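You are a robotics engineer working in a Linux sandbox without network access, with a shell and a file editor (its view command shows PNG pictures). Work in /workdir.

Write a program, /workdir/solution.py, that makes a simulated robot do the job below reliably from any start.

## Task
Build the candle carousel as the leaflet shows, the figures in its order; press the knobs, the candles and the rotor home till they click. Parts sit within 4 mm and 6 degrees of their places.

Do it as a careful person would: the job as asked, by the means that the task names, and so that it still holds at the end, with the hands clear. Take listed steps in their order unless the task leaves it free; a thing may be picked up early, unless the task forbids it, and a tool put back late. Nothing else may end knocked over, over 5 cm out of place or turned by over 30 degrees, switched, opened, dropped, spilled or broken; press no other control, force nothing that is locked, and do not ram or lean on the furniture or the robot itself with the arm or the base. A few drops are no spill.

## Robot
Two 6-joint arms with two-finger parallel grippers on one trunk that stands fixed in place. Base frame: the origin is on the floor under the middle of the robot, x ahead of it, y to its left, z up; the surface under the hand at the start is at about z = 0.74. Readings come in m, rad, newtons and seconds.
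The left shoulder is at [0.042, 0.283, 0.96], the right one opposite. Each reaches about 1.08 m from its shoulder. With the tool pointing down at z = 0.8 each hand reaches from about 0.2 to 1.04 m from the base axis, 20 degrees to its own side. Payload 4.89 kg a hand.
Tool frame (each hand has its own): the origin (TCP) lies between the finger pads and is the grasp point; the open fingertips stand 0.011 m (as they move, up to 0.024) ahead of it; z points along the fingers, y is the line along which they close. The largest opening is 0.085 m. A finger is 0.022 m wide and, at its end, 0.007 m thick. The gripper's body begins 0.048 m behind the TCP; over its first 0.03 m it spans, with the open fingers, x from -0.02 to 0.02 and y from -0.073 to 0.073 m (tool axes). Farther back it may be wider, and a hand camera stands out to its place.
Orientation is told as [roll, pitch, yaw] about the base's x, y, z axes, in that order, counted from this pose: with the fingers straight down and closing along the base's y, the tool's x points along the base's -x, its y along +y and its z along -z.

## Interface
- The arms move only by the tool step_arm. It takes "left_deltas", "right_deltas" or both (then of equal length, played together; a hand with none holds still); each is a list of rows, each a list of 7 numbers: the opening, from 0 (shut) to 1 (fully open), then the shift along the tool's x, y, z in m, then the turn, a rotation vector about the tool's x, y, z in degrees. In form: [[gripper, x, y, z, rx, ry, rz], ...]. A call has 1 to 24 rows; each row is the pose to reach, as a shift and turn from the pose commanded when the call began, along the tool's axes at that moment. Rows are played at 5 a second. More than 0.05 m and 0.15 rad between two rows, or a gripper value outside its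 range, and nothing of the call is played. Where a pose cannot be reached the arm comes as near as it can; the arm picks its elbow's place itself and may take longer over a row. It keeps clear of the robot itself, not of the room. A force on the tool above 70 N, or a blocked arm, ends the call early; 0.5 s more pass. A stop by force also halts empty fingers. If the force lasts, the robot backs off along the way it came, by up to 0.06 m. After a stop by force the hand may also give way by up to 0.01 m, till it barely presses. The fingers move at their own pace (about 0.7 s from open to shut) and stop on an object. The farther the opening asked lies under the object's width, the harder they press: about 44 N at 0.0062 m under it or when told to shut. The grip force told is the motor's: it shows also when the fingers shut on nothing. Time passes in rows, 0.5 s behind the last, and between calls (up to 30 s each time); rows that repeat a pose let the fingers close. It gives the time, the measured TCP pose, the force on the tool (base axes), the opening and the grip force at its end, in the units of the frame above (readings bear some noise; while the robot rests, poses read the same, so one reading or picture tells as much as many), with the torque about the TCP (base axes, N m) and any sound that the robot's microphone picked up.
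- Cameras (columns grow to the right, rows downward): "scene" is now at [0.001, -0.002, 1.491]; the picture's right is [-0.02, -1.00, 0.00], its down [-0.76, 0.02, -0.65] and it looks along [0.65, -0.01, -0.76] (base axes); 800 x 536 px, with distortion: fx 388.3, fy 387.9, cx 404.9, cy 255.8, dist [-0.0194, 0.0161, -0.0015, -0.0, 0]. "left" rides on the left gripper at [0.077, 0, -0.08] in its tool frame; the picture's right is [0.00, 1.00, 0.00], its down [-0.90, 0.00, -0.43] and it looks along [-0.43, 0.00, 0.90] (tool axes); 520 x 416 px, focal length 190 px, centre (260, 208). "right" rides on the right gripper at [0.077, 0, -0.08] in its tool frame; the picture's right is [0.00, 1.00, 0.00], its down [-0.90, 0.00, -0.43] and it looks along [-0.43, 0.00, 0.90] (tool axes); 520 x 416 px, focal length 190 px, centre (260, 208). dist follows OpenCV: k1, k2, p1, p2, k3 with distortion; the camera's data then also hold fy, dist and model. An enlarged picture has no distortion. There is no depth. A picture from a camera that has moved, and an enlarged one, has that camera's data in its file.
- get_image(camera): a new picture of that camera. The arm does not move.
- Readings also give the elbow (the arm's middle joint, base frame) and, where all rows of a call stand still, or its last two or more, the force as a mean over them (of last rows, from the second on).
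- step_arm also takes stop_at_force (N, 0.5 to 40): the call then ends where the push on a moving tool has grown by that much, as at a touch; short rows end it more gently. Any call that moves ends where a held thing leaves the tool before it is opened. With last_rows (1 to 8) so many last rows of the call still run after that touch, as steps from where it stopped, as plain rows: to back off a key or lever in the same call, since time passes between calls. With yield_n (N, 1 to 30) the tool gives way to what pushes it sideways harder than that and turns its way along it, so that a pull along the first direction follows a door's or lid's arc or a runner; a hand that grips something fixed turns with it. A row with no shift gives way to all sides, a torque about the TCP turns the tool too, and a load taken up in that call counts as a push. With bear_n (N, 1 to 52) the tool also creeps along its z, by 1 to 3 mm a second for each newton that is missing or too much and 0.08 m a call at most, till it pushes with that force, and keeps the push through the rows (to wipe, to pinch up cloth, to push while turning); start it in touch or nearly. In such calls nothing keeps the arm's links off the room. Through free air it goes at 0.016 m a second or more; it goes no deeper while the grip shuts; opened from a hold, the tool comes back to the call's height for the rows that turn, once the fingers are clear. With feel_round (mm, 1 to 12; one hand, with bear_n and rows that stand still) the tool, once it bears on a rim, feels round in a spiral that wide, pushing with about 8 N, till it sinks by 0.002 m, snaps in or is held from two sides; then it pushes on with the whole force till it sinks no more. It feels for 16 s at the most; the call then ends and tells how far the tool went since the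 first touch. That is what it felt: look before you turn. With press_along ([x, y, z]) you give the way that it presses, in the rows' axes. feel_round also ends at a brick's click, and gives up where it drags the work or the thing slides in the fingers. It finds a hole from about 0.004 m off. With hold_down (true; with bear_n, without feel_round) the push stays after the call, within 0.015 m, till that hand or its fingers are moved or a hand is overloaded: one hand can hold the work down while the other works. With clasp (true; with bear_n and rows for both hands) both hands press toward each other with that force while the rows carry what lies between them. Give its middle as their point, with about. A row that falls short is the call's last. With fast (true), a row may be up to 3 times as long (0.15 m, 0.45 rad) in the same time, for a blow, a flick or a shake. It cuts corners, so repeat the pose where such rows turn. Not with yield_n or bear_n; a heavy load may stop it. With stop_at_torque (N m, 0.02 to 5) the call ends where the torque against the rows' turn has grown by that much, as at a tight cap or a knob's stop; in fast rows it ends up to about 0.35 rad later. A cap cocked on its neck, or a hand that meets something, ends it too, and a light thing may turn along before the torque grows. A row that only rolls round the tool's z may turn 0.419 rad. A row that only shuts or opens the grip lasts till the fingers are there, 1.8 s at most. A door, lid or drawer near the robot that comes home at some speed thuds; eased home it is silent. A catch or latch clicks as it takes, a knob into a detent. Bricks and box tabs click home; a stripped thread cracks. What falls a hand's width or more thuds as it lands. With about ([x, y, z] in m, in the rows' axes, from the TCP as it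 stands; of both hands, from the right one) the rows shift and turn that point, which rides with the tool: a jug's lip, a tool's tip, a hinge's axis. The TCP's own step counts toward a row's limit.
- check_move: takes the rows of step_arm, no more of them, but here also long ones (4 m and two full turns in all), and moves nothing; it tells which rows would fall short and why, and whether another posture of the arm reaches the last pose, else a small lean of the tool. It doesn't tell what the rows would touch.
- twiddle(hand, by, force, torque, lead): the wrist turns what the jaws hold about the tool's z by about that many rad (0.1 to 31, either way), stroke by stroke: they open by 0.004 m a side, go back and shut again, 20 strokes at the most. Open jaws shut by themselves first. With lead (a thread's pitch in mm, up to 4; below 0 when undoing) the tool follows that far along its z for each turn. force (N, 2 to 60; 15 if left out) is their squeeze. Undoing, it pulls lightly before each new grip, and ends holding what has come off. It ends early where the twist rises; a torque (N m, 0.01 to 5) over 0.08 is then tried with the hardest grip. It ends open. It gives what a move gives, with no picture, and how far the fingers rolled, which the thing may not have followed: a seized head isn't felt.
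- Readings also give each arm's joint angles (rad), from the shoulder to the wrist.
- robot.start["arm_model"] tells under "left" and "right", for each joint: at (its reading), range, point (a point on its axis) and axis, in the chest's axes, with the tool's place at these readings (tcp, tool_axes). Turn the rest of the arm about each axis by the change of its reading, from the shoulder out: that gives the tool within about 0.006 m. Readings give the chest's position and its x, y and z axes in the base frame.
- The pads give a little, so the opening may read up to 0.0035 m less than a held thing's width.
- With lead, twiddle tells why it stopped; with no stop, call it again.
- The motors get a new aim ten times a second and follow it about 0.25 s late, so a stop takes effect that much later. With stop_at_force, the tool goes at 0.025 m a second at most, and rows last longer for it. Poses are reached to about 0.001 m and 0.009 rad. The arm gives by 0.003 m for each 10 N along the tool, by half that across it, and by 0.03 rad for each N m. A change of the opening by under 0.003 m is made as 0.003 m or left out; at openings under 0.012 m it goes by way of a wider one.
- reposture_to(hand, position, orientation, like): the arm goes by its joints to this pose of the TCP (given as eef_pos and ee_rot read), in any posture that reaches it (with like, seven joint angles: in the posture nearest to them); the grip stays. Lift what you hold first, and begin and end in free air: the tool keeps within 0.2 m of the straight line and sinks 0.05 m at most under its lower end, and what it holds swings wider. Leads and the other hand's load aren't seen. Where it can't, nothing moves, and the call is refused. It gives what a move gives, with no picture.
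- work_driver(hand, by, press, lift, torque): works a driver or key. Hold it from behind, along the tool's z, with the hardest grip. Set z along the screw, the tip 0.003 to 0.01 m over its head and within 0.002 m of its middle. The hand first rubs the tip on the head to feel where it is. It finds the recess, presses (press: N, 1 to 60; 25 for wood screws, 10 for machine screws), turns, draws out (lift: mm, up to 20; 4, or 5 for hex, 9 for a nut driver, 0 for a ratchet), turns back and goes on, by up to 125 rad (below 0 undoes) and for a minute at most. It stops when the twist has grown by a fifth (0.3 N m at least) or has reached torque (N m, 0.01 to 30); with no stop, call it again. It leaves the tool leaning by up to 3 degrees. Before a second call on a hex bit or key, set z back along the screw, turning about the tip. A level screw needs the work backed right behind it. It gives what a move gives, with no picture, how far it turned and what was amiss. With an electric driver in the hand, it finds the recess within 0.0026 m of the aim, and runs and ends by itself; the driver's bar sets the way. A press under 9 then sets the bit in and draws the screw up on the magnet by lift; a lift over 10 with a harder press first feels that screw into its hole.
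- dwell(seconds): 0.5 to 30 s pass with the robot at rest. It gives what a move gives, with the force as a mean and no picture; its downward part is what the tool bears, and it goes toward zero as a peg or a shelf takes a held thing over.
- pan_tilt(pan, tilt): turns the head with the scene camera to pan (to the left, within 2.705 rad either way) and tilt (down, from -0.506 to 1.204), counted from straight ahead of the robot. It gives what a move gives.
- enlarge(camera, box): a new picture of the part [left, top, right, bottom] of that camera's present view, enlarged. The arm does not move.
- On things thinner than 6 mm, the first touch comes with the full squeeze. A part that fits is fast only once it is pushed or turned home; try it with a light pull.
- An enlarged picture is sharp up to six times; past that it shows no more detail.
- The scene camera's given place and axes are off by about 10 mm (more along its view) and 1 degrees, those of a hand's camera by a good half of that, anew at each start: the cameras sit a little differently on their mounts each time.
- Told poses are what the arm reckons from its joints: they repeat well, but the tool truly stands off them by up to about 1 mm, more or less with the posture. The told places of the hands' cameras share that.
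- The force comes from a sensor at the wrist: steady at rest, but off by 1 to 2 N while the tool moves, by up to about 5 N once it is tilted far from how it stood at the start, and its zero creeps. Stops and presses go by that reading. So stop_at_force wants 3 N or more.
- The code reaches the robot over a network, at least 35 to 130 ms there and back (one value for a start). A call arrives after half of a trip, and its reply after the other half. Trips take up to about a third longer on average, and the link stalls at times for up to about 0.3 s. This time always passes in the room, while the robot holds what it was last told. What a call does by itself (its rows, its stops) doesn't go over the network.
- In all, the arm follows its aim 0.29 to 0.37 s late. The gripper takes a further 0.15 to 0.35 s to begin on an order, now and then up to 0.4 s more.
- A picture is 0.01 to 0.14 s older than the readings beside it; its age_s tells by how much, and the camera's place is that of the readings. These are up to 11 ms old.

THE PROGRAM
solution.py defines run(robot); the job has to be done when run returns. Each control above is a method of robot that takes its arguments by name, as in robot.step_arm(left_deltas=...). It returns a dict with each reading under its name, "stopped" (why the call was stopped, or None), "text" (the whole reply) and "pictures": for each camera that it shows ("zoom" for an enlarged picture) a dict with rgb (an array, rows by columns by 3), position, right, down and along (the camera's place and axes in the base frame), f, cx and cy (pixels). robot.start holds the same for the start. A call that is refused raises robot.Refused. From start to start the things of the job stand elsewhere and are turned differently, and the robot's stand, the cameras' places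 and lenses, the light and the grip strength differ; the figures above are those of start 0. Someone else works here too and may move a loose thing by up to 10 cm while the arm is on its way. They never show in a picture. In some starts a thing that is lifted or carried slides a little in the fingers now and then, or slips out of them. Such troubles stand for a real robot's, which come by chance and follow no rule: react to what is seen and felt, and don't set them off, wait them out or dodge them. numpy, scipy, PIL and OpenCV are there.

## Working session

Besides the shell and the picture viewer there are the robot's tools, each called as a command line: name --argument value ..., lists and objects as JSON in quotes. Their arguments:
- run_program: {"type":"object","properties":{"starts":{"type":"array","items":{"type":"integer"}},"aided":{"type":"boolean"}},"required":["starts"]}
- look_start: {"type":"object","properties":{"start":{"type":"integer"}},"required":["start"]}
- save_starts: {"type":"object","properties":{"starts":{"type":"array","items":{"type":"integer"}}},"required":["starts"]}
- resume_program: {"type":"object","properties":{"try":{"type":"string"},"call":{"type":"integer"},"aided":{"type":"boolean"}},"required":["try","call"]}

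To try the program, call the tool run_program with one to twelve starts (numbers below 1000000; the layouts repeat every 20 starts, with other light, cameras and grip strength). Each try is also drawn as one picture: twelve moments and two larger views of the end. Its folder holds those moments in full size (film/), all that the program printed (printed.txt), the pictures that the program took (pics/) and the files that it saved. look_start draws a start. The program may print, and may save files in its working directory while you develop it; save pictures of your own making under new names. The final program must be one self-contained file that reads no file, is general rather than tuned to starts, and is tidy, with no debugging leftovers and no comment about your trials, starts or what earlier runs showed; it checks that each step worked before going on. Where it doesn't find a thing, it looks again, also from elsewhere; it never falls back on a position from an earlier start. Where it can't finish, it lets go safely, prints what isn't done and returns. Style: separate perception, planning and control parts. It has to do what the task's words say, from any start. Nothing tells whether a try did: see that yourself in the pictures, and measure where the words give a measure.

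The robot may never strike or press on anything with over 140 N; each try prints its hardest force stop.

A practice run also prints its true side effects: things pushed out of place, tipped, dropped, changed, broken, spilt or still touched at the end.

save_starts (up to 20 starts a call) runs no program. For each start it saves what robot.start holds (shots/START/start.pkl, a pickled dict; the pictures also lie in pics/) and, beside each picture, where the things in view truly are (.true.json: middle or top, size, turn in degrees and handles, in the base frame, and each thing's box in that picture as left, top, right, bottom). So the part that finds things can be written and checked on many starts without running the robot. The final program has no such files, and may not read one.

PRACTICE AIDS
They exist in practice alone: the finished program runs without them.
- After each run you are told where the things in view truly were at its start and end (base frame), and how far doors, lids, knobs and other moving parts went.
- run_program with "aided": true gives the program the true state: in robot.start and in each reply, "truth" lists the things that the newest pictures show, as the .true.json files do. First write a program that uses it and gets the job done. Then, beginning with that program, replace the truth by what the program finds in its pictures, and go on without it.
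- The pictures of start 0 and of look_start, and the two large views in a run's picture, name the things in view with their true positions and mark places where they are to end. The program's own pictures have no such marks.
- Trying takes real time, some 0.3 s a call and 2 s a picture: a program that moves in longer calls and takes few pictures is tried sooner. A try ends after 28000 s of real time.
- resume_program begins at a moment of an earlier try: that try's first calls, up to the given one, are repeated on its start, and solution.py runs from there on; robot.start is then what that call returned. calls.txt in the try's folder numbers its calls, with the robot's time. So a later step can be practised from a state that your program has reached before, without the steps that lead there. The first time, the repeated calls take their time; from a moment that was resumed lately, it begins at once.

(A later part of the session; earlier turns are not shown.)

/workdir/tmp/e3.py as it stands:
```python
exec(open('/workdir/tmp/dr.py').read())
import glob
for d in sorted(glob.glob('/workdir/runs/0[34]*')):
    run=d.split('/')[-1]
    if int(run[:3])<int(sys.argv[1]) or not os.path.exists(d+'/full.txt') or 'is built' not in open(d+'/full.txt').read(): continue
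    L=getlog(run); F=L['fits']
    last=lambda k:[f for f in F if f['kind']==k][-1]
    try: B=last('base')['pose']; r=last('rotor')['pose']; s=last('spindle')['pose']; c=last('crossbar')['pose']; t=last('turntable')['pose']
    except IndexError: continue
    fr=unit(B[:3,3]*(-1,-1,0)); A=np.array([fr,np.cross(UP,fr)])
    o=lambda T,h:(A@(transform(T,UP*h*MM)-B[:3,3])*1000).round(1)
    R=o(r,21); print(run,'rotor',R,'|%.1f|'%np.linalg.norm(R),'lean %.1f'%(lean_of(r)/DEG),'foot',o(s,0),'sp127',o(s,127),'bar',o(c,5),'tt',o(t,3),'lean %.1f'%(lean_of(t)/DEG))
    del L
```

run_program --starts '[83,84,85,86,87,88,89,90]'

```text
start 83: the program ran to its end; ended at 979 s after 786 calls; force stops 0; side effects: none; picture: runs/045_start83/film.png
truly, at the start (base frame, m): carousel base middle [0.663, 0.089, 0.756], turned -82.0 degrees; spindle bearing middle [0.712, -0.075, 0.749], turned -16.0 degrees; carousel spindle middle [0.805, -0.198, 0.832], turned 86.0 degrees; carousel turntable middle [0.53, 0.305, 0.752], turned 31.0 degrees; wooden fir middle [0.59, -0.071, 0.766], turned -151.0 degrees; wooden snowman middle [0.471, -0.254, 0.763], turned 102.0 degrees; wooden gnome middle [0.514, -0.155, 0.766], turned 13.0 degrees; carousel post middle [0.81, -0.129, 0.819], turned 86.0 degrees; carousel post middle [0.801, -0.267, 0.819], turned 86.0 degrees; carousel crossbar middle [0.818, 0.077, 0.745], turned 82.0 degrees; post knob middle [0.485, 0.117, 0.749], turned 124.0 degrees; post knob middle [0.516, -0.02, 0.749], turned -144.0 degrees; carousel rotor middle [0.713, 0.322, 0.761], turned 0.0 degrees; carousel candle middle [0.758, -0.126, 0.778], turned 86.0 degrees; carousel candle middle [0.755, -0.172, 0.778], turned 86.0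 degrees; carousel candle middle [0.752, -0.217, 0.778], turned 86.0 degrees
truly, at the end (base frame, m): carousel base middle [0.663, 0.089, 0.756], turned -82.0 degrees; spindle bearing middle [0.662, 0.089, 0.767], turned -34.0 degrees; carousel spindle middle [0.661, 0.088, 0.85], turned 83.0 degrees; carousel turntable middle [0.662, 0.089, 0.796], turned 45.0 degrees; wooden fir middle [0.687, 0.063, 0.817], turned -127.0 degrees; wooden snowman middle [0.67, 0.124, 0.815], turned 110.0 degrees; wooden gnome middle [0.626, 0.079, 0.816], turned 81.0 degrees; carousel post middle [0.673, 0.015, 0.832], turned 113.0 degrees; carousel post middle [0.652, 0.162, 0.832], turned 83.0 degrees; carousel crossbar middle [0.662, 0.088, 0.888], turned 99.0 degrees; post knob middle [0.673, 0.015, 0.906], turned -172.0 degrees; post knob middle [0.652, 0.162, 0.906], turned 68.0 degrees; carousel rotor middle [0.66, 0.087, 0.947], turned 8.0 degrees; carousel candle middle [0.717, 0.15, 0.791], turned 68.0 degrees; carousel candle middle [0.732, 0.046, 0.791], turned 23.0 degrees; carousel candle middle [0.608, 0.028, 0.791], turned 98.0 degrees
END t=979 open []

real 1217 s, cpu 100, calls 786, pics 292

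start 84: the program ran to its end; ended at 1154 s after 942 calls; force stops 0; side effects: none; picture: runs/045_start84/film.png
truly, at the start (base frame, m): carousel base middle [0.655, -0.077, 0.756], turned -94.0 degrees; spindle bearing middle [0.513, -0.128, 0.749], turned 14.0 degrees; carousel spindle middle [0.765, -0.332, 0.832], turned 85.0 degrees; carousel turntable middle [0.493, 0.121, 0.752], turned -9.0 degrees; wooden fir middle [0.511, -0.228, 0.766], turned -36.0 degrees; wooden snowman middle [0.569, -0.277, 0.763], turned 27.0 degrees; wooden gnome middle [0.97, -0.354, 0.766], turned 53.0 degrees; carousel post middle [0.772, -0.263, 0.819], turned 85.0 degrees; carousel post middle [0.759, -0.4, 0.819], turned 85.0 degrees; carousel crossbar middle [0.827, -0.108, 0.745], turned 83.0 degrees; post knob middle [0.593, -0.227, 0.749], turned 106.0 degrees; post knob middle [0.429, -0.334, 0.749], turned -5.0 degrees; carousel rotor middle [0.729, 0.204, 0.761], turned 83.0 degrees; carousel candle middle [0.72, -0.258, 0.778], turned 85.0 degrees; carousel candle middle [0.716, -0.304, 0.778], turned 85.0 degrees; carousel candle middle [0.711, -0.35, 0.778], turned 85.0 degrees
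truly, at the end (base frame, m): carousel base middle [0.655, -0.077, 0.756], turned -94.0 degrees; spindle bearing middle [0.655, -0.076, 0.767], turned 9.0 degrees; carousel spindle middle [0.655, -0.077, 0.85], turned 85.0 degrees; carousel turntable middle [0.655, -0.077, 0.796], turned -98.0 degrees; wooden fir middle [0.668, -0.11, 0.817], turned -41.0 degrees; wooden snowman middle [0.677, -0.048, 0.815], turned -22.0 degrees; wooden gnome middle [0.618, -0.072, 0.816], turned 33.0 degrees; carousel post middle [0.651, -0.151, 0.832], turned 86.0 degrees; carousel post middle [0.66, -0.003, 0.832], turned 86.0 degrees; carousel crossbar middle [0.655, -0.077, 0.888], turned 86.0 degrees; post knob middle [0.651, -0.151, 0.906], turned -49.0 degrees; post knob middle [0.66, -0.003, 0.906], turned 176.0 degrees; carousel rotor middle [0.653, -0.078, 0.947], turned 131.0 degrees; carousel candle middle [0.721, -0.028, 0.791], turned 102.0 degrees; carousel candle middle [0.714, -0.133, 0.791], turned 87.0 degrees; carousel candle middle [0.589, -0.125, 0.791], turned 87.0 degrees
Trouble: the rotor does not go in.
END t=1154 open []

real 1399 s, cpu 103, calls 942, pics 305

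start 85: the program ran to its end; ended at 1014 s after 838 calls; force stops 0; side effects: none; picture: runs/045_start85/film.png
truly, at the start (base frame, m): carousel base middle [0.622, -0.033, 0.756], turned -90.0 degrees; spindle bearing middle [0.531, -0.299, 0.749], turned 68.0 degrees; carousel spindle middle [0.733, -0.282, 0.832], turned 101.0 degrees; carousel turntable middle [0.424, 0.144, 0.752], turned 1.0 degrees; wooden fir middle [0.421, -0.02, 0.766], turned -168.0 degrees; wooden snowman middle [0.545, -0.219, 0.763], turned 104.0 degrees; wooden gnome middle [0.498, -0.367, 0.766], turned -91.0 degrees; carousel post middle [0.72, -0.214, 0.819], turned 101.0 degrees; carousel post middle [0.747, -0.35, 0.819], turned 101.0 degrees; carousel crossbar middle [0.765, -0.03, 0.745], turned -90.0 degrees; post knob middle [0.81, -0.332, 0.749], turned 113.0 degrees; post knob middle [0.443, -0.139, 0.749], turned 138.0 degrees; carousel rotor middle [0.683, 0.225, 0.761], turned 171.0 degrees; carousel candle middle [0.669, -0.224, 0.778], turned 101.0 degrees; carousel candle middle [0.678, -0.27, 0.778], turned 101.0 degrees; carousel candle middle [0.687, -0.315, 0.778], turned 101.0 degrees
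truly, at the end (base frame, m): carousel base middle [0.622, -0.033, 0.756], turned -90.0 degrees; carousel spindle middle [0.621, -0.032, 0.85], turned 104.0 degrees; carousel turntable middle [0.621, -0.032, 0.796], turned 26.0 degrees; wooden fir middle [0.637, -0.065, 0.817], turned -169.0 degrees; wooden snowman middle [0.641, -0.001, 0.814], turned 74.0 degrees; wooden gnome middle [0.585, -0.03, 0.816], turned -45.0 degrees; carousel post middle [0.622, -0.107, 0.832], turned 106.0 degrees; carousel post middle [0.621, 0.042, 0.832], turned 105.0 degrees; carousel crossbar middle [0.621, -0.033, 0.888], turned -90.0 degrees; post knob middle [0.622, -0.107, 0.906], turned -43.0 degrees; post knob middle [0.621, 0.042, 0.906], turned -164.0 degrees; carousel rotor middle [0.62, -0.031, 0.947], turned -180.0 degrees; carousel candle middle [0.684, 0.02, 0.791], turned 120.0 degrees; carousel candle middle [0.685, -0.085, 0.791], turned 105.0 degrees; carousel candle middle [0.56, -0.086, 0.791], turned 105.0 degrees; carousel candle middle [0.559, 0.02, 0.791], turned -180.0 degrees
END t=1014 open []

real 1188 s, cpu 104, calls 838, pics 319

start 86: the program ran to its end; ended at 1498 s after 1232 calls; force stops 0; side effects: none; picture: runs/045_start86/film.png
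truly, at the start (base frame, m): carousel base middle [0.495, -0.097, 0.756], turned 1.0 degrees; spindle bearing middle [0.674, -0.152, 0.749], turned -130.0 degrees; carousel spindle middle [0.774, -0.296, 0.832], turned 96.0 degrees; carousel turntable middle [0.52, 0.137, 0.752], turned -52.0 degrees; wooden fir middle [0.635, -0.205, 0.766], turned 148.0 degrees; wooden snowman middle [0.853, -0.379, 0.763], turned 61.0 degrees; wooden gnome middle [0.931, -0.341, 0.766], turned -23.0 degrees; carousel post middle [0.766, -0.227, 0.819], turned 96.0 degrees; carousel post middle [0.781, -0.365, 0.819], turned 96.0 degrees; carousel crossbar middle [0.715, -0.054, 0.745], turned 5.0 degrees; post knob middle [0.626, -0.304, 0.749], turned 21.0 degrees; post knob middle [0.717, -0.165, 0.749], turned 109.0 degrees; carousel rotor middle [0.759, 0.093, 0.761], turned 90.0 degrees; carousel candle middle [0.715, -0.233, 0.778], turned 96.0 degrees; carousel candle middle [0.72, -0.279, 0.778], turned 96.0 degrees; carousel candle middle [0.725, -0.324, 0.778], turned 96.0 degrees
truly, at the end (base frame, m): carousel base middle [0.495, -0.097, 0.756], turned 1.0 degrees; spindle bearing middle [0.495, -0.097, 0.767], turned -127.0 degrees; carousel spindle middle [0.496, -0.096, 0.85], turned 90.0 degrees; carousel turntable middle [0.496, -0.096, 0.796], turned -102.0 degrees; wooden fir middle [0.507, -0.13, 0.817], turned 179.0 degrees; wooden snowman middle [0.52, -0.068, 0.814], turned -179.0 degrees; wooden gnome middle [0.46, -0.088, 0.817], turned -125.0 degrees; carousel post middle [0.421, -0.098, 0.832], turned 90.0 degrees; carousel post middle [0.569, -0.096, 0.832], turned 91.0 degrees; carousel crossbar middle [0.495, -0.096, 0.888], turned 1.0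 degrees; post knob middle [0.421, -0.098, 0.906], turned -60.0 degrees; post knob middle [0.569, -0.096, 0.906], turned -59.0 degrees; carousel rotor middle [0.497, -0.096, 0.947], turned 91.0 degrees; carousel candle middle [0.549, -0.159, 0.791], turned 91.0 degrees; carousel candle middle [0.443, -0.161, 0.791], turned 30.0 degrees; carousel candle middle [0.441, -0.035, 0.791], turned 121.0 degrees
Trouble: the rotor does not go in.
Trouble: the rotor does not go in.
Trouble: the rotor does not go in.
[1196]   NOT HOME rotor [ 1.4  2.7  0.5 -0.7  0.5 -0.3]
[1218]   RIGHTED rotor
END t=1498 open []

real 1837 s, cpu 118, calls 1232, pics 341

start 87: the program ran to its end; ended at 1000 s after 764 calls; force stops 0; side effects: none; picture: runs/045_start87/film.png
truly, at the start (base frame, m): carousel base middle [0.518, -0.02, 0.756], turned -1.0 degrees; spindle bearing middle [0.597, -0.309, 0.749], turned 121.0 degrees; carousel spindle middle [0.757, -0.238, 0.832], turned 94.0 degrees; carousel turntable middle [0.54, 0.168, 0.752], turned -73.0 degrees; wooden fir middle [0.866, -0.394, 0.766], turned 148.0 degrees; wooden snowman middle [0.634, -0.17, 0.763], turned 145.0 degrees; wooden gnome middle [0.62, -0.359, 0.766], turned -85.0 degrees; carousel post middle [0.752, -0.17, 0.819], turned 94.0 degrees; carousel post middle [0.762, -0.307, 0.819], turned 94.0 degrees; carousel crossbar middle [0.726, -0.062, 0.745], turned 18.0 degrees; post knob middle [0.66, 0.028, 0.749], turned 78.0 degrees; post knob middle [0.621, -0.255, 0.749], turned -63.0 degrees; carousel rotor middle [0.725, 0.227, 0.761], turned 108.0 degrees; carousel candle middle [0.701, -0.173, 0.778], turned 94.0 degrees; carousel candle middle [0.704, -0.219, 0.778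], turned 94.0 degrees; carousel candle middle [0.707, -0.265, 0.778], turned 94.0 degrees
truly, at the end (base frame, m): carousel base middle [0.518, -0.02, 0.756], turned -1.0 degrees; spindle bearing middle [0.518, -0.02, 0.767], turned 125.0 degrees; carousel spindle middle [0.519, -0.02, 0.85], turned 87.0 degrees; carousel turntable middle [0.519, -0.02, 0.796], turned -90.0 degrees; wooden fir middle [0.537, -0.052, 0.817], turned -3.0 degrees; wooden snowman middle [0.537, 0.011, 0.815], turned 54.0 degrees; wooden gnome middle [0.483, -0.02, 0.817], turned -71.0 degrees; carousel post middle [0.444, -0.019, 0.832], turned 89.0 degrees; carousel post middle [0.592, -0.021, 0.832], turned 89.0 degrees; carousel crossbar middle [0.518, -0.019, 0.888], turned -1.0 degrees; post knob middle [0.592, -0.021, 0.906], turned -46.0 degrees; post knob middle [0.444, -0.019, 0.906], turned 59.0 degrees; carousel rotor middle [0.519, -0.021, 0.947], turned 89.0 degrees; carousel candle middle [0.57, -0.083, 0.791], turned 74.0 degrees; carousel candle middle [0.464, -0.082, 0.791], turned 89.0 degrees; carousel candle middle [0.466, 0.044, 0.791], turned 119.0 degrees
END t=1000 open []

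real 1138 s, cpu 99, calls 764, pics 293

start 88: the program ran to its end; ended at 1362 s after 961 calls; force stops 0; side effects: none; picture: runs/045_start88/film.png
truly, at the start (base frame, m): carousel base middle [0.585, -0.07, 0.756], turned 90.0 degrees; spindle bearing middle [0.683, 0.102, 0.749], turned 135.0 degrees; carousel spindle middle [0.465, 0.17, 0.832], turned -88.0 degrees; carousel turntable middle [0.848, -0.163, 0.752], turned -61.0 degrees; wooden fir middle [0.589, 0.249, 0.766], turned 102.0 degrees; wooden snowman middle [0.711, 0.178, 0.763], turned -55.0 degrees; wooden gnome middle [0.355, 0.226, 0.766], turned 54.0 degrees; carousel post middle [0.468, 0.101, 0.819], turned -88.0 degrees; carousel post middle [0.462, 0.239, 0.819], turned -88.0 degrees; carousel crossbar middle [0.436, -0.029, 0.745], turned 101.0 degrees; post knob middle [0.74, -0.14, 0.749], turned -142.0 degrees; post knob middle [0.796, -0.02, 0.749], turned -124.0 degrees; carousel rotor middle [0.601, -0.298, 0.761], turned 179.0 degrees; carousel candle middle [0.52, 0.103, 0.778], turned -88.0 degrees; carousel candle middle [0.518, 0.149, 0.778], turned -88.0 degrees; carousel candle middle [0.516, 0.195, 0.778], turned -88.0 degrees
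truly, at the end (base frame, m): carousel base middle [0.585, -0.07, 0.756], turned 90.0 degrees; spindle bearing middle [0.585, -0.07, 0.767], turned 130.0 degrees; carousel spindle middle [0.586, -0.071, 0.85], turned -90.0 degrees; carousel turntable middle [0.586, -0.071, 0.796], turned 22.0 degrees; wooden fir middle [0.6, -0.105, 0.816], turned 87.0 degrees; wooden snowman middle [0.609, -0.043, 0.814], turned -40.0 degrees; wooden gnome middle [0.551, -0.066, 0.818], turned 163.0 degrees; carousel post middle [0.585, -0.144, 0.832], turned -90.0 degrees; carousel post middle [0.586, 0.004, 0.832], turned -90.0 degrees; carousel crossbar middle [0.586, -0.071, 0.888], turned 90.0 degrees; post knob middle [0.586, -0.144, 0.906], turned -57.0 degrees; post knob middle [0.586, 0.004, 0.906], turned 45.0 degrees; carousel rotor middle [0.588, -0.073, 0.947], turned 180.0 degrees; carousel candle middle [0.648, -0.018, 0.791], turned -30.0 degrees; carousel candle middle [0.648, -0.123, 0.791], turned -120.0 degrees; carousel candle middle [0.522, -0.123, 0.791], turned -119.0 degrees
Trouble: the turntable slid in the fingers.
Trouble: the turntable slid in the fingers.
Trouble: the turntable slid in the fingers.
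Trouble: the knob is not home.
[673]   TOP PRESS knob True
[890]   NOT HOME rotor [ -2.3  -2.9  -0.    2.   -0.  -90. ]
[911]   RIGHTED rotor
[931]   RIGHTED rotor
[951]   RIGHTED rotor
Not done: centring the rotor.
END t=1362 open []

real 1534 s, cpu 120, calls 961, pics 356

start 89: the program ran to its end; ended at 1072 s after 826 calls; force stops 0; side effects: none; picture: runs/045_start89/film.png
truly, at the start (base frame, m): carousel base middle [0.669, 0.036, 0.756], turned -94.0 degrees; spindle bearing middle [0.663, -0.143, 0.749], turned -178.0 degrees; carousel spindle middle [0.79, -0.235, 0.832], turned 89.0 degrees; carousel turntable middle [0.61, 0.234, 0.752], turned -113.0 degrees; wooden fir middle [0.861, -0.381, 0.766], turned 135.0 degrees; wooden snowman middle [0.614, -0.143, 0.763], turned -136.0 degrees; wooden gnome middle [0.604, -0.258, 0.766], turned -84.0 degrees; carousel post middle [0.791, -0.166, 0.819], turned 89.0 degrees; carousel post middle [0.788, -0.304, 0.819], turned 89.0 degrees; carousel crossbar middle [0.83, -0.036, 0.745], turned -85.0 degrees; post knob middle [0.582, -0.193, 0.749], turned -41.0 degrees; post knob middle [0.521, 0.034, 0.749], turned 154.0 degrees; carousel rotor middle [0.78, 0.235, 0.761], turned 90.0 degrees; carousel candle middle [0.739, -0.164, 0.778], turned 89.0 degrees; carousel candle middle [0.738, -0.21, 0.778], turned 89.0 degrees; carousel candle middle [0.737, -0.256, 0.778], turned 89.0 degrees
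truly, at the end (base frame, m): carousel base middle [0.669, 0.036, 0.756], turned -94.0 degrees; spindle bearing middle [0.669, 0.036, 0.767], turned -155.0 degrees; carousel spindle middle [0.669, 0.036, 0.85], turned 85.0 degrees; carousel turntable middle [0.669, 0.036, 0.796], turned -84.0 degrees; wooden fir middle [0.69, 0.007, 0.817], turned 131.0 degrees; wooden snowman middle [0.684, 0.069, 0.814], turned -169.0 degrees; wooden gnome middle [0.633, 0.032, 0.817], turned -43.0 degrees; carousel post middle [0.664, -0.037, 0.832], turned 86.0 degrees; carousel post middle [0.675, 0.11, 0.832], turned 86.0 degrees; carousel crossbar middle [0.67, 0.036, 0.888], turned -94.0 degrees; post knob middle [0.675, 0.11, 0.906], turned -169.0 degrees; post knob middle [0.664, -0.037, 0.906], turned -29.0 degrees; carousel rotor middle [0.668, 0.036, 0.947], turned 86.0 degrees; carousel candle middle [0.736, 0.084, 0.791], turned 55.0 degrees; carousel candle middle [0.728, -0.021, 0.791], turned 100.0 degrees; carousel candle middle [0.603, -0.012, 0.791], turned 86.0 degrees
END t=1072 open []

real 1258 s, cpu 100, calls 826, pics 296

start 90: the program ran to its end; ended at 1050 s after 791 calls; force stops 0; side effects: none; picture: runs/045_start90/film.png
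truly, at the start (base frame, m): carousel base middle [0.657, 0.017, 0.756], turned -91.0 degrees; spindle bearing middle [0.524, -0.324, 0.749], turned 171.0 degrees; carousel spindle middle [0.811, -0.252, 0.832], turned 101.0 degrees; carousel turntable middle [0.51, 0.261, 0.752], turned 169.0 degrees; wooden fir middle [0.465, -0.133, 0.766], turned 11.0 degrees; wooden snowman middle [0.507, -0.189, 0.763], turned 123.0 degrees; wooden gnome middle [0.626, -0.234, 0.766], turned 129.0 degrees; carousel post middle [0.798, -0.184, 0.819], turned 101.0 degrees; carousel post middle [0.824, -0.32, 0.819], turned 101.0 degrees; carousel crossbar middle [0.809, 0.04, 0.745], turned 100.0 degrees; post knob middle [0.931, -0.29, 0.749], turned -5.0 degrees; post knob middle [0.515, -0.043, 0.749], turned -106.0 degrees; carousel rotor middle [0.767, 0.28, 0.761], turned -92.0 degrees; carousel candle middle [0.747, -0.194, 0.778], turned 101.0 degrees; carousel candle middle [0.756, -0.239, 0.778], turned 101.0 degrees; carousel candle middle [0.764, -0.284, 0.778], turned 101.0 degrees
truly, at the end (base frame, m): carousel base middle [0.657, 0.017, 0.756], turned -91.0 degrees; carousel spindle middle [0.657, 0.018, 0.85], turned 106.0 degrees; carousel turntable middle [0.657, 0.017, 0.796], turned 152.0 degrees; wooden fir middle [0.676, -0.013, 0.817], turned 11.0 degrees; wooden snowman middle [0.674, 0.05, 0.814], turned 152.0 degrees; wooden gnome middle [0.621, 0.017, 0.817], turned 128.0 degrees; carousel post middle [0.656, -0.058, 0.832], turned 104.0 degrees; carousel post middle [0.659, 0.091, 0.832], turned 105.0 degrees; carousel crossbar middle [0.658, 0.017, 0.888], turned 89.0 degrees; post knob middle [0.656, -0.058, 0.906], turned -63.0 degrees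; post knob middle [0.659, 0.091, 0.906], turned -165.0 degrees; carousel rotor middle [0.656, 0.019, 0.947], turned -91.0 degrees; carousel candle middle [0.721, 0.069, 0.791], turned 134.0 degrees; carousel candle middle [0.72, -0.037, 0.791], turned 104.0 degrees; carousel candle middle [0.594, -0.035, 0.791], turned 15.0 degrees; carousel candle middle [0.595, 0.07, 0.791], turned 164.0 degrees
END t=1050 open []

real 1194 s, cpu 95, calls 791, pics 292
```

```bash
cd /workdir; for s in 83 84 85 86 87 88 89 90; do echo == $s; grep "OFF AXIS\|RIGHTED\|NOT HOME" runs/045_start$s/full.txt; done; python tmp/e3.py 45; cat src/skills.py
```

```text
== 83
[784]   OFF AXIS 2.9 [-1.4  2.5] bar [-0.3  0.6]
[784]   OFF AXIS 2.9 [-1.4  2.5] bar [-0.3  0.6]
[784]   OFF AXIS 2.9 [-1.4  2.5] bar [-0.3  0.6]
[786]   OFF AXIS 2.9 [-1.4  2.5] bar [-0.3  0.6]
== 84
[940]   OFF AXIS 2.1 [-1.4  1.6] bar [ 0.5 -0.4]
[940]   OFF AXIS 2.1 [-1.4  1.6] bar [ 0.5 -0.4]
[940]   OFF AXIS 2.1 [-1.4  1.6] bar [ 0.5 -0.4]
[942]   OFF AXIS 2.1 [-1.4  1.6] bar [ 0.5 -0.4]
== 85
[836]   OFF AXIS 2.8 [1.7 2.2] bar [-0.1  0.7]
[836]   OFF AXIS 2.8 [1.7 2.2] bar [-0.1  0.7]
[836]   OFF AXIS 2.8 [1.7 2.2] bar [-0.1  0.7]
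[838]   OFF AXIS 2.8 [1.7 2.2] bar [-0.1  0.7]
== 86
[1196]   NOT HOME rotor [ 1.4  2.7  0.5 -0.7  0.5 -0.3]
[1208]   OFF AXIS 3.7 [2.2 3. ] bar [0.  1.1]
[1218]   RIGHTED rotor
[1230]   OFF AXIS 2.4 [2.1 1.2] bar [0.2 1.1]
[1230]   OFF AXIS 2.4 [2.1 1.2] bar [0.2 1.1]
[1232]   OFF AXIS 2.4 [2.1 1.2] bar [0.2 1.1]
== 87
[762]   OFF AXIS 1.7 [ 1.1 -1.4] bar [0.1 0.1]
[762]   OFF AXIS 1.7 [ 1.1 -1.4] bar [0.1 0.1]
[762]   OFF AXIS 1.7 [ 1.1 -1.4] bar [0.1 0.1]
[764]   OFF AXIS 1.7 [ 1.1 -1.4] bar [0.1 0.1]
== 88
[890]   NOT HOME rotor [ -2.3  -2.9  -0.    2.   -0.  -90. ]
[900]   OFF AXIS 4.0 [-2.8 -2.8] bar [-0.8 -0.5]
[911]   RIGHTED rotor
[920]   OFF AXIS 4.0 [-3.  -2.6] bar [-0.9 -0.5]
[931]   RIGHTED rotor
[940]   OFF AXIS 4.1 [-2.6 -3.2] bar [-0.7 -0.9]
[951]   RIGHTED rotor
[961]   OFF AXIS 4.4 [-3.1 -3.1] bar [-0.9 -0.9]
== 89
[824]   OFF AXIS 1.1 [0.1 1.1] bar [-0.4 -0.4]
[824]   OFF AXIS 1.1 [0.1 1.1] bar [-0.4 -0.4]
[824]   OFF AXIS 1.1 [0.1 1.1] bar [-0.4 -0.4]
[826]   OFF AXIS 1.1 [0.1 1.1] bar [-0.4 -0.4]
== 90
[789]   OFF AXIS 2.0 [1.8 0.9] bar [ 0.  -0.4]
[789]   OFF AXIS 2.0 [1.8 0.9] bar [ 0.  -0.4]
[789]   OFF AXIS 2.0 [1.8 0.9] bar [ 0.  -0.4]
[791]   OFF AXIS 2.0 [1.8 0.9] bar [ 0.  -0.4]
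045_start83 rotor [2.3 1.4] |2.7| lean 1.0 foot [ 0.6 -0.2] sp127 [0.7 0.6] bar [0.5 0.3] tt [ 0.8 -0. ] lean 2.2
045_start84 rotor [1.5 1.5] |2.1| lean 0.9 foot [-0.7 -0.2] sp127 [1.6 0.8] bar [-0.2 -0.4] tt [ 0.2 -0. ] lean 1.7
045_start85 rotor [ 2.3 -1.5] |2.7| lean 0.8 foot [ 0.2 -0.2] sp127 [ 2.5 -1. ] bar [0.8 0.2] tt [ 0.9 -0.6] lean 2.2
045_start86 rotor [-1.7 -1.6] |2.3| lean 0.7 foot [0.1 0.5] sp127 [-1.5 -0.8] bar [ 0.1 -1. ] tt [-0.3 -1.5] lean 0.5
045_start87 rotor [-1.   1.3] |1.6| lean 0.5 foot [-0.  -0.2] sp127 [-1.   1.2] bar [-0.  -0.2] tt [-0.6  0.6] lean 0.4
045_start89 rotor [ 0.8 -0.4] |0.9| lean 0.5 foot [-0.5  0.5] sp127 [ 0.6 -0.2] bar [-0.4  0.3] tt [ 0.3 -0.3] lean 1.0
045_start90 rotor [ 0.7 -2. ] |2.1| lean 0.8 foot [ 0.9 -0.2] sp127 [-0.9 -1.7] bar [-0.4 -0.2] tt [ 0.5 -0.6] lean 1.3
from arm import *
# ======================================================================================
# Control, part 2: getting about and looking.
# ======================================================================================

SURVEY_HEIGHT, BUILD_HEIGHT = 1.15, 0.23
SURVEY_STOPS = ((0.47, 0.36, -20, 0), (0.76, 0.36, 5, 10), (0.80, 0.08, 30, 12), (0.62, 0.15, 75, 0), (0.50, 0.05, 15, 0))
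SURVEY_BOXES = ([20, 0, 307, 230], [213, 0, 500, 230])
PARKING_PLACE = np.array([0.38, 0.62, 1.2])

# Ways to look at a spot: the hand's yaw and tilt (degrees), and where the spot is from the camera (m, tool axes).
CALIBRATION_LOOKS = ((-60, 20, (-0.03, 0, 0.2)), (0, 0, (-0.025, 0, 0.17)), (0, 35, (-0.035, 0, 0.24)),
                     (60, 10, (-0.025, 0, 0.17)), (120, 20, (-0.03, 0, 0.2)))
INSPECTION_LOOKS = ((-70, 25, (-0.04, 0, 0.26)), (-10, 40, (-0.04, 0, 0.26)), (50, 35, (-0.04, 0, 0.26)),
                    (110, 25, (-0.04, 0, 0.26)), (0, -20, (0.04, 0, 0.26)))
CLOSE_LOOKS = ((-90, 20, (-0.04, 0, 0.18)), (0, 20, (-0.04, 0, 0.18)), (90, 20, (-0.04, 0, 0.18)),
               (0, -35, (0.02, 0, 0.18)))
ALL_ROUND_LOOKS = ((0, 30, (-0.04, 0, 0.28)), (0, 0, (-0.04, 0.17, 0.25)), (0, -15, (0.05, 0, 0.27)),
                   (0, 0, (-0.04, -0.17, 0.25)))


class Lookout:
    """Moves the arms through the room, one at a time, and keeps the scene up to date."""

    def __init__(self, robot):
        self.arms = [Arm(robot, "right"), Arm(robot, "left")]
        self.scene, self.ready, self.surveys, self.just_inspected = None, False, 0, False

    @property
    def sidestep(self):
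        """A shift that differs from one survey to the next, so that each looks from elsewhere."""
        return np.array([0.62, 0.41, 0]) * self.surveys % 1 * (-0.05, 0.05, 0)

    def room(self, arm):
        opening = arm.width if arm.load else arm.opening
        return Room(self.scene.obstacles(), self.scene.floor, arm.kinematics, opening, arm.load, self.scene.headroom)

    def travel(self, arm, goal):
        for other in self.arms:
            if other is not arm:
                self.park(other)
        route = self.room(arm).route(arm.aim, goal)
        if route is None:
            raise Trouble("there is no clear route")
        arm.parked = False
        arm.move(*route)

    def park(self, arm):
        if not arm.parked:
            place = make_pose(PARKING_PLACE * (1, arm.kinematics.side, 1), tool_axes(0))
            route = self.room(arm).route(arm.aim, place) if self.scene else None
            arm.move(*(route or [at_height(arm.aim, max(SURVEY_HEIGHT, arm.aim[2, 3]))] * 3 + [place]))
            arm.parked = True

    def draw_back(self, arm):
        """Takes the hand, with its load, slowly up and out of the work; from the rim of its reach, inward as well."""
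        tops = self.room(arm).tops(arm.aim)
        if not tops:
            arm.feel(at_height(arm.aim, max(SURVEY_HEIGHT - 0.05, arm.aim[2, 3])), 5 * MM, 15)
            middle = make_pose((0.55, 0.25 * arm.kinematics.side, SURVEY_HEIGHT), tool_axes(hand_angles(arm.aim)[0]))
            arm.feel(between(arm.aim, middle, 0.4), 5 * MM, 15)
            return
        top = next((top for top in tops if top[2, 3] > self.scene.floor + BUILD_HEIGHT), tops[-1])
        if top[2, 3] > arm.aim[2, 3]:
            arm.feel(top, 5 * MM, 15)

    def survey(self):
        """Views that cover the table, from high above it."""
        views, shift = [], self.sidestep
        self.surveys += 1
        for arm, other in (self.arms[::-1], self.arms):
            self.park(other)
            if self.scene:
                self.park(arm)
            arm.opening, arm.parked, side = FULL_OPENING, False, arm.kinematics.side
            arm.move(at_height(arm.aim, max(SURVEY_HEIGHT, arm.aim[2, 3])))
            for x, y, yaw, tilt in SURVEY_STOPS:
                arm.move(make_pose(((x, y, SURVEY_HEIGHT) + shift) * (1, side, 1), tool_axes(side * yaw * DEG, tilt * DEG)))
                views += [arm.view(box) for box in SURVEY_BOXES]
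        return views

    def look_around(self, arm, points, looks):
        """Views of some points from several sides, each from as near as there is room."""
        views, middle = [], (points.min(axis=0) + points.max(axis=0)) / 2
        if not arm.load:
            arm.set_fingers(FULL_OPENING)
        room = self.room(arm)
        for yaw, tilt, sight in looks:
            axes = tool_axes(-arm.kinematics.side * yaw * DEG, tilt * DEG)
            for scale in np.arange(1, 2, 0.15):
                tool = make_pose(middle - axes @ (arm.camera.mount[:3, 3] + scale * np.array(sight)), axes)
                if room.is_roomy(tool) and room.route(arm.aim, tool):
                    self.travel(arm, tool)
                    views.append(arm.look_at(points, 5 * MM))
                    break
        return views

    def look_about(self, arm, place, radius):
        """Wide views of the table around a place."""
        middle = np.r_[place[:2], self.scene.floor] + self.sidestep
        return self.look_around(arm, middle + circle(radius, 0), ALL_ROUND_LOOKS)

    def look_over(self, arm, tool, rise, *sights):
        """Goes to the lookout over a tool pose; gives it, and views of each (points, room) from both its sides."""
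        lookouts = self.room(arm).lookouts(tool, rise)
        if lookouts is None:
            raise Trouble("there is no room to look")
        top, (first, second) = lookouts
        self.travel(arm, first)
        views = [arm.look_at(*sight) for sight in sights]
        arm.move(second)
        return top, views + [arm.look_at(*sight) for sight in sights]

    def get_ready(self):
        """Finds the base, then the true mounts of both cameras, and with their help the parts."""
        views = self.survey()
        base = find_base([arm.camera for arm in self.arms], views)
        if base is None:
            raise Trouble("the base was not found")
        self.scene = Scene(base)
        self.scene.take_stock(views)
        for arm in self.arms:
            base = recalibrate(self.look_around(arm, base.cloud, CALIBRATION_LOOKS), base)
            if base.quality < 0.7:
                raise Trouble("the close views of the base do not agree")
        self.scene = Scene(base)
        self.scene.take_stock(views)
        self.ready = True

    def measure_build(self, steps, views):
        """Measures the base and the parts of these steps; they must be found, unless an inspection has just done so."""
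        if self.scene.measure_base(views) is False and not self.just_inspected:
            raise Trouble("the base is not where it was")
        for step in steps:
            if self.scene.measure_built(step, views) is False and not self.just_inspected:
                raise Trouble(f"the {step.kind.name} is not where it was put")
        self.just_inspected = False


# ======================================================================================
# Control, part 3: taking parts and putting them in.
# ======================================================================================

TOUCH_FORCE, SEAT_FORCE, GRIP_PRESS_FORCE, TOP_PRESS_FORCE = 4, 6, 30, 50
LIGHT_PUSH, GUIDING_PUSH = 1.4, 6
HOVER, GRIP_DOUBT = 2.5 * MM, 3.5 * MM
HOPS, MISSES_PER_GRIP = 16, 3

# How far outside its peg a figure is aimed, try by try: a peg that is pushed down swings outward, into the hole.
OUTWARD_AIMS = np.array([0.9, 0.9, 1.8, 0.2, 2.6, 1.3]) * MM


def supports_of(step):
    """The steps whose parts show where this step's part has to go."""
    if step.kind is CROSSBAR:
        return [SPINDLE_STEP, *POST_STEPS]
    return [SPINDLE_STEP, TURNTABLE_STEP] if step.host is TURNTABLE_STEP else [step.host] * bool(step.host)


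def tool_for(arm, pose, goal, height=0.0):
    """The tool's pose with its load this high over a pose, and turned about its axis to be most like `goal`."""
    spin = heading((inverse(pose) @ goal)[:3, 0])
    if arm.load.kind is CROSSBAR:
        spin -= wrap(spin, np.pi)
    return pose @ upright(UP * height, spin) @ inverse(arm.load.pose)


class Builder(Lookout):
    def build(self, step):
        """Does one step of the leaflet, or what is left of it, and checks the result."""
        if step not in self.scene.built:
            transfer = self.fetch(step)
            self.put_in(transfer.arm, step, transfer.goal)
            self.check(transfer.arm, step)
        if step.clicks and step not in self.scene.pressed:
            self.check(self.press_from_above(step), step)

    # ---- taking and setting down

    def fetch(self, step):
        """Gets a part for this step into a hand, held so that it can be put in; gives the way to its seat."""
        stagings = 0
        for _ in range(6):
            arm = next((arm for arm in self.arms if arm.load), None)
            if arm:
                promising = arm.load.kind is step.kind and arm.misses < MISSES_PER_GRIP
                transfer = promising and TransferPlanner([arm], self.scene, arm.carried).to_seat(step)
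                if transfer:
                    return transfer
                self.put_away(arm)
            parts = [part for part in self.scene.loose if part.kind is step.kind]
            if not parts:
                raise Trouble(f"no {step.kind.name} was found", next(iter(self.scene.last_seen(step.kind)), None))
            transfer = least_awkward(self.plan(part, step, stagings) for part in parts)
            if transfer is None:
                raise Trouble(f"there is no way to get at the {step.kind.name}", parts[0])
            if self.take(transfer) and not transfer.to_seat:
                self.set_down(transfer.arm, transfer.goal)
                stagings += 1
        raise Trouble(f"the {step.kind.name} could not be taken")

    def plan(self, part, step, stagings):
        """A transfer of a part straight to its seat, or first to an open place if it is awkward to get at; or None."""
        planner = TransferPlanner(self.arms, self.scene, part)
        direct, may_stage = planner.to_seat(step), stagings < 1 + (lies(part.pose) and not stays_lying(part))
        if direct and (direct.cost < AWKWARD or not may_stage):
            return direct
        return min(filter(None, (direct, planner.to_open_place(step))), key=lambda each: each.cost, default=None)

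    def take(self, transfer):
        """Looks at a part from close by and takes it; tells False if it lies too far off for this transfer."""
        scene, part, arm, grasp = self.scene, transfer.part, transfer.arm, transfer.grasp
        arm.opening, arm.target = grasp.opening, part.pose @ grasp.pick
        top, views = self.look_over(arm, arm.target, LOOK_RISE, (part.cloud, 12 * MM))
        others = scene.near(part.middle, 0.2, part)
        seen = measure_resting(part, views, others, scene.floor)
        if seen.quality < SEEN:
            self.draw_back(arm)
            views = self.look_around(arm, part.cloud, CLOSE_LOOKS)
            seen, arm.opening = measure_resting(part, views, others, scene.floor), grasp.opening
            self.travel(arm, top)
        if seen.quality < SEEN:
            scene.refuted.append(part.middle)
            raise Trouble(f"the {part.kind.name} is not where it was", part)
        expected = part.pose
        scene.correct(part, nearest_turn(seen, expected))
        if drift(part.kind, expected, part.pose) > 4 * MM or strays(arm.target, part.pose @ grasp.pick):
            return False
        self.reach_for(arm, part, part.pose @ grasp.pick, top)
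        last_view = arm.look_at(part.cloud, 5 * MM)
        if fit(part, [last_view], table_freedom(part, MM), others=others).quality < 0.6 * seen.quality:
            raise Trouble(f"the {part.kind.name} has been moved", part)
        part.pose = fit(part, [*views, last_view], table_freedom(part, MM), others=others).pose
        self.grip(arm, part, grasp)
        way = UP if is_on_side(part) or is_on_edge(part) else part.pose[:3, 2]
        arm.feel(shifted(arm.aim, way * (0.04 if part.kind.wheel else 0.025)), 5 * MM, 12)
        return True

    def reach_for(self, arm, part, pick, top):
        """Brings the open fingers down around a part; if it lies, they may touch what it lies on."""
        arm.move(at_height(pick, top[2, 3]))
        if not arm.feel(pick, 5 * MM, TOUCH_FORCE):
            if not lies(part.pose) or (arm.pose - pick)[2, 3] > 4 * MM:
                raise Trouble("the fingers met something", part)
            arm.play([at_height(pick, arm.pose[2, 3] + 1 * MM)])

    def grip(self, arm, part, grasp):
        arm.set_fingers(0)
        if abs(arm.width - grasp.width) > GRIP_DOUBT:
            arm.set_fingers(grasp.opening)
            raise Trouble(f"the fingers missed the {part.kind.name}", part)
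        self.scene.loose.remove(part)
        arm.load_width, arm.target, arm.misses = arm.width, None, 0
        pads = transform(inverse(part.pose) @ arm.pose, UP * 15 * MM)
        held = Thing(part.kind, inverse(arm.pose) @ part.pose)
        arm.load = Thing(part.kind, settled_in_hand(held, UP * np.clip(pads[2], 0, part.kind.height)))
        arm.load = measure_gripped(arm.load, arm.look_at(arm.carried.cloud, 5 * MM, through_load=True))
        arm.taken_from = arm.carried.pose

    def check_load(self, arm):
        """Looks whether the part has slid in the fingers, and allows for it; tells by how much.

        If it has slid out of sight, it will be set down and taken anew.
        """
        before, seen = arm.load, measure_held(arm.load, arm.look_at(arm.carried.cloud, 10 * MM, through_load=True))
        if seen.quality < 0.45:
            arm.misses = MISSES_PER_GRIP
            return np.inf
        arm.load = seen
        return drift(before.kind, before.pose, seen.pose)

    def let_go(self, arm, push=0.0):
        """Eases off, opens a little and draws off; gives the part as it was left."""
        arm.ease_off(push)
        part, arm.load, arm.target = arm.carried, None, None
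        arm.set_fingers(arm.width + RELEASE_PLAY)
        arm.move(shifted(arm.aim, -0.06 * arm.aim[:3, 2] if part.kind is TURNTABLE else UP * 0.03), stride=0.01)
        return part

    def set_down(self, arm, goal):
        planned = goal @ inverse(arm.load.pose)
        self.travel(arm, shifted(planned, UP * LOOK_RISE))
        self.check_load(arm)
        tool = goal @ inverse(arm.load.pose)
        if strays(planned, tool) and self.room(arm).crowding(tool) == np.inf:
            raise Trouble(f"the {arm.load.kind.name} slid in the fingers")
        arm.move(shifted(tool, UP * 0.03))
        arm.feel(shifted(tool, UP * 4 * MM), 5 * MM, TOUCH_FORCE)
        arm.feel(shifted(tool, -UP * 3 * MM), 1 * MM, TOUCH_FORCE)
        part = self.let_go(arm)
        self.scene.loose.insert(0, part)
        if lies(part.pose) and part.kind is not KNOB:
            self.scene.confirm(part, self.look_around(arm, part.cloud, CLOSE_LOOKS))

    def put_away(self, arm):
        """Sets the load down in an open place, or else where it was taken from."""
        transfer = TransferPlanner([arm], self.scene, arm.carried).to_open_place()
        self.set_down(arm, transfer.goal if transfer else arm.taken_from)

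    # ---- putting in

    def put_in(self, arm, step, goal):
        """Brings the held part over its seat, turned like `goal`, lowers it home and lets it go."""
        scene, arm.target = self.scene, goal @ inverse(arm.load.pose)
        gates, _ = gates_of(scene, step)
        top, views = self.look_over(arm, arm.target, rise_for(step), (scene.build_cloud, 5 * MM),
                                    (transform(*gates[0])[None], 25 * MM))
        self.measure_build(supports_of(step), views)
        if np.linalg.norm((scene.seat(step) - goal)[:3, 3]) > 10 * MM:
            raise Trouble(f"the place for the {step.kind.name} has moved")
        near = tool_for(arm, gates_of(scene, step)[0][0][0], goal, 0.015)
        arm.move(at_height(near, top[2, 3]), near, stride=0.02)
        if self.check_load(arm) > 3 * MM:
            raise Trouble(f"the {step.kind.name} slid in the fingers")
        arm.clicked = False
        if step in FIGURE_STEPS:
            self.watch_peg(arm, step, views)
            self.lower_figure(arm, step, goal)
        else:
            self.lower(arm, step, goal)
        if step is SPINDLE_STEP:
            self.wedge_bearing(arm, inverse(arm.load.pose), about_z(-15 * DEG) @ scene.front)
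        if step is ROTOR_STEP and arm.clicked:
            arm.ease_off(0.5 * MM)
            self.centre_rotor(arm, inverse(arm.load.pose))
        scene.built[step] = self.let_go(arm, 3 * MM * step.clicks)
        if step is TURNTABLE_STEP:
            scene.built[step].pose = nearest_turn(scene.built[step], scene.seat(step))
        if step in FIGURE_STEPS:
            scene.built[step].pose = scene.seat(step)
            self.watch_peg(arm, step)
        if step.clicks and arm.clicked:
            scene.pressed[step] = True

    def lower(self, arm, step, goal):
        """Lowers a part through its gates till it is felt to sit; presses it if it is to click."""
        (gates, seat), aside = gates_of(self.scene, step), np.zeros(3)
        for gate, point in gates:
            aside = self.thread(arm, step, goal, gate, point, aside)
        seat = shifted(seat, aside)
        if arm.feel(tool_for(arm, seat, goal, 2.5 * MM), 3 * MM, SEAT_FORCE):
            arm.feel(tool_for(arm, seat, goal, -4 * MM), 1 * MM, SEAT_FORCE)
        if (inverse(seat) @ arm.carried.pose)[2, 3] > min(0.6 * step.depth, 8) * MM:
            raise Trouble(f"the {step.kind.name} does not go down")
        if step.clicks:
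            self.press(arm, GRIP_PRESS_FORCE, 2 * MM)

    def thread(self, arm, step, goal, gate, point, expected):
        """Feels a point of the part past a tip or a mouth, trying aside if it catches; gives how far aside.

        A crossbar that catches may swing between the pads at a push too light to be felt, so it is watched.
        """
        search, way = HoleSearch(expected), -gate[:3, 2] * (HOVER + (5.5 if step.clicks else 3.5) * MM)
        push = LIGHT_PUSH if step.kind in (TURNTABLE, CROSSBAR) else GUIDING_PUSH
        for _ in range(HOPS):
            aside = search.best_spot()
            above = tool_for(arm, shifted(gate, aside), goal, HOVER)
            free = arm.feel(above, 3 * MM, TOUCH_FORCE)
            if free:
                arm.steady(above, transform(arm.load.pose, point))
            start, free = arm.aim, free and arm.sink(way, push)
            search.rule_out(transform(arm.carried.pose, point) - transform(gate, point))
            if not (step.kind is CROSSBAR and self.check_load(arm) > 2 * MM) and free:
                return aside + np.cross(unit(way), np.cross((arm.aim - start)[:3, 3], unit(way)))
            arm.play([at_height(arm.aim, above[2, 3] + 0.5 * MM)])
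        raise Trouble(f"the {step.kind.name} does not go in")

    def wedge_bearing(self, arm, hold, side):
        """hold: the tool's pose in the frame of the spindle that it holds."""
        poses = [pose @ hold for pose in wedging(self.scene, arm.pose @ inverse(hold), side)]
        arm.play(rows_along([arm.aim, *poses], 2 * MM))

    def centre_rotor(self, arm, hold):
        """hold: the tool's pose in the frame of the rotor that it holds."""
        poses = [pose @ hold for pose in centring(self.scene, arm.pose @ inverse(hold))]
        arm.play(rows_along([arm.aim, *poses], 1 * MM))

    def lower_figure(self, arm, step, goal):
        """Lowers a figure onto its peg. The turntable gives way to a push too light to be felt, so it is watched."""
        for outward in OUTWARD_AIMS:
            for height in (5 * MM, HOVER):
                seat = self.scene.seat(step)
                seat = shifted(seat, outward * unit(seat[:3, 3] - transform(self.scene.built[step.host].pose, 6 * MM * UP)))
                above = tool_for(arm, seat, goal, PEG.height + height)
                arm.move(above, stride=5 * MM)
                tipped = self.watch_peg(arm, step)
            arm.steady(above, arm.load.pose[:3, 3])
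            rest, free, gap = min(tipped, 0.7 * MM), True, np.inf
            while free and gap > 1.6 * MM:
                free = arm.sink(-seat[:3, 2] * 1.25 * MM, LIGHT_PUSH)
                sunk = rest - self.watch_peg(arm, step)
                gap = (inverse(self.scene.seat(step)) @ arm.carried.pose)[2, 3]
                free &= sunk < (1.5 if gap > PEG.height - 1.2 * MM else 3) * MM
            if gap < 6 * MM:
                return self.ease_down(arm, step, min(gap, 1.6 * MM))
            arm.move(at_height(arm.aim, above[2, 3] + 3 * MM), stride=2 * MM)
            self.watch_peg(arm, step)
        raise Trouble(f"the {step.kind.name} does not go on its peg")

    def ease_down(self, arm, step, gap):
        """Sets a figure flush and lets the turntable take its weight gently: if it swung over, it might keel over."""
        scene, figure = self.scene, arm.carried.pose
        swing, axis = tipping(scene, [*scene.figures, step]), scene.built[TURNTABLE_STEP].pose[:3, 2]
        flush = nudged(figure, np.r_[-axis * (gap - 0.6 * MM), np.cross(figure[:3, 2], axis)])
        arm.move(swing @ flush @ inverse(figure) @ arm.aim, stride=1 * MM)
        scene.move(SPINDLE_STEP, swing @ scene.built[SPINDLE_STEP].pose)
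        self.watch_peg(arm, step)

    def watch_peg(self, arm, step, earlier_views=()):
        tipped = self.scene.measure_peg(step, [*earlier_views, arm.look_at(self.scene.built[step.host].cloud, 5 * MM)])
        if tipped is None:
            raise Trouble("the turntable is not where it was")
        return tipped

    def press(self, arm, force, travel):
        """Pushes straight down, a little harder each time, till it clicks or that force or travel is reached."""
        lowest = arm.pose[2, 3] - travel
        for _ in range(20):
            if arm.clicked or arm.force[2] > force or arm.pose[2, 3] < lowest:
                return
            arm.play(rows_along([arm.aim, shifted(arm.aim, -UP * 1.5 * MM)], 1.01 * MM))

    def press_from_above(self, step):
        """Presses a part home with the shut fingertips; gives the arm that did it."""
        found = TransferPlanner(self.arms, self.scene, self.scene.built[step]).onto_top()
        if found is None:
            raise Trouble(f"there is no room to press the {step.kind.name}")
        arm, tool = found
        arm.opening, arm.clicked = 0.0, False
        self.travel(arm, shifted(tool, UP * 0.02))
        arm.feel(shifted(tool, -UP * 4 * MM), 2 * MM, TOUCH_FORCE)
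        self.press(arm, TOP_PRESS_FORCE, 10 * MM)
        self.scene.pressed[step] = arm.clicked
        arm.move(shifted(tool, UP * 0.015), stride=0.01)
        return arm

    def check(self, arm, step):
        """Looks whether the part of this step is home."""
        scene = self.scene
        _, views = self.look_over(arm, arm.aim, 0.025, (scene.build_cloud, 5 * MM), (scene.built[step].cloud, 10 * MM))
        self.measure_build([each for each in supports_of(step) if each is not BEARING_STEP], views)
        found = scene.measure_built(step, views, proud=True)
        if not (found and scene.is_home(step) or found is not False and scene.pressed.get(step)):
            raise Trouble(f"the {step.kind.name} is not home")
        scene.settle(step)

    # ---- setting built parts right

    def take_hold(self, step, transfer):
        """Shuts the fingers on a built part; tells whether they have it."""
        if transfer is None:
            raise Trouble(f"there is no way to get at the {step.kind.name}")
        arm, grasp, part = transfer.arm, transfer.grasp, transfer.part
        arm.opening, arm.target = grasp.opening, part.pose @ grasp.pick
        top, views = self.look_over(arm, arm.target, LOOK_RISE, (part.cloud, 12 * MM))
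        self.measure_build([step], views)
        self.reach_for(arm, part, part.pose @ grasp.pick, top)
        arm.set_fingers(0)
        return abs(arm.width - grasp.width) < GRIP_DOUBT

    def leave_hold(self, transfer):
        """Opens the fingers and lifts the hand off a built part; gives its arm."""
        arm = transfer.arm
        arm.set_fingers(transfer.grasp.opening)
        arm.move(shifted(arm.aim, UP * LOOK_RISE), stride=0.01)
        return arm

    def right_spindle(self):
        """Swings a keeled-over spindle up again, with all that it carries; gives the arm that did it."""
        scene, spindle = self.scene, self.scene.built[SPINDLE_STEP]
        transfer = TransferPlanner(self.arms, scene, spindle).up_again()
        if self.take_hold(SPINDLE_STEP, transfer):
            arm, hold = transfer.arm, transfer.grasp.hold
            start, end = (pose @ make_pose(UP * 2 * MM) for pose in (spindle.pose, transfer.goal))
            if arm.play([between(start, end, share) @ hold for share in np.linspace(0, 1, ROWS_PER_CALL)]):
                arm.feel(shifted(arm.aim, -UP * 5 * MM), 1 * MM, TOUCH_FORCE)
                self.wedge_bearing(arm, hold, unit(spindle.pose[:3, 2] * (1, 1, 0)))
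                scene.move(BEARING_STEP, scene.seat(BEARING_STEP))
                scene.move(SPINDLE_STEP, transfer.goal)
                scene.checked -= set(FIGURE_STEPS)
        return self.leave_hold(transfer)

    def right_rotor(self):
        """Brings a rotor that stands too far aside nearer to the base's axis; gives the arm that did it."""
        transfer = TransferPlanner(self.arms, self.scene, self.scene.built[ROTOR_STEP]).in_place()
        if self.take_hold(ROTOR_STEP, transfer):
            self.centre_rotor(transfer.arm, transfer.grasp.hold)
        return self.leave_hold(transfer)
```

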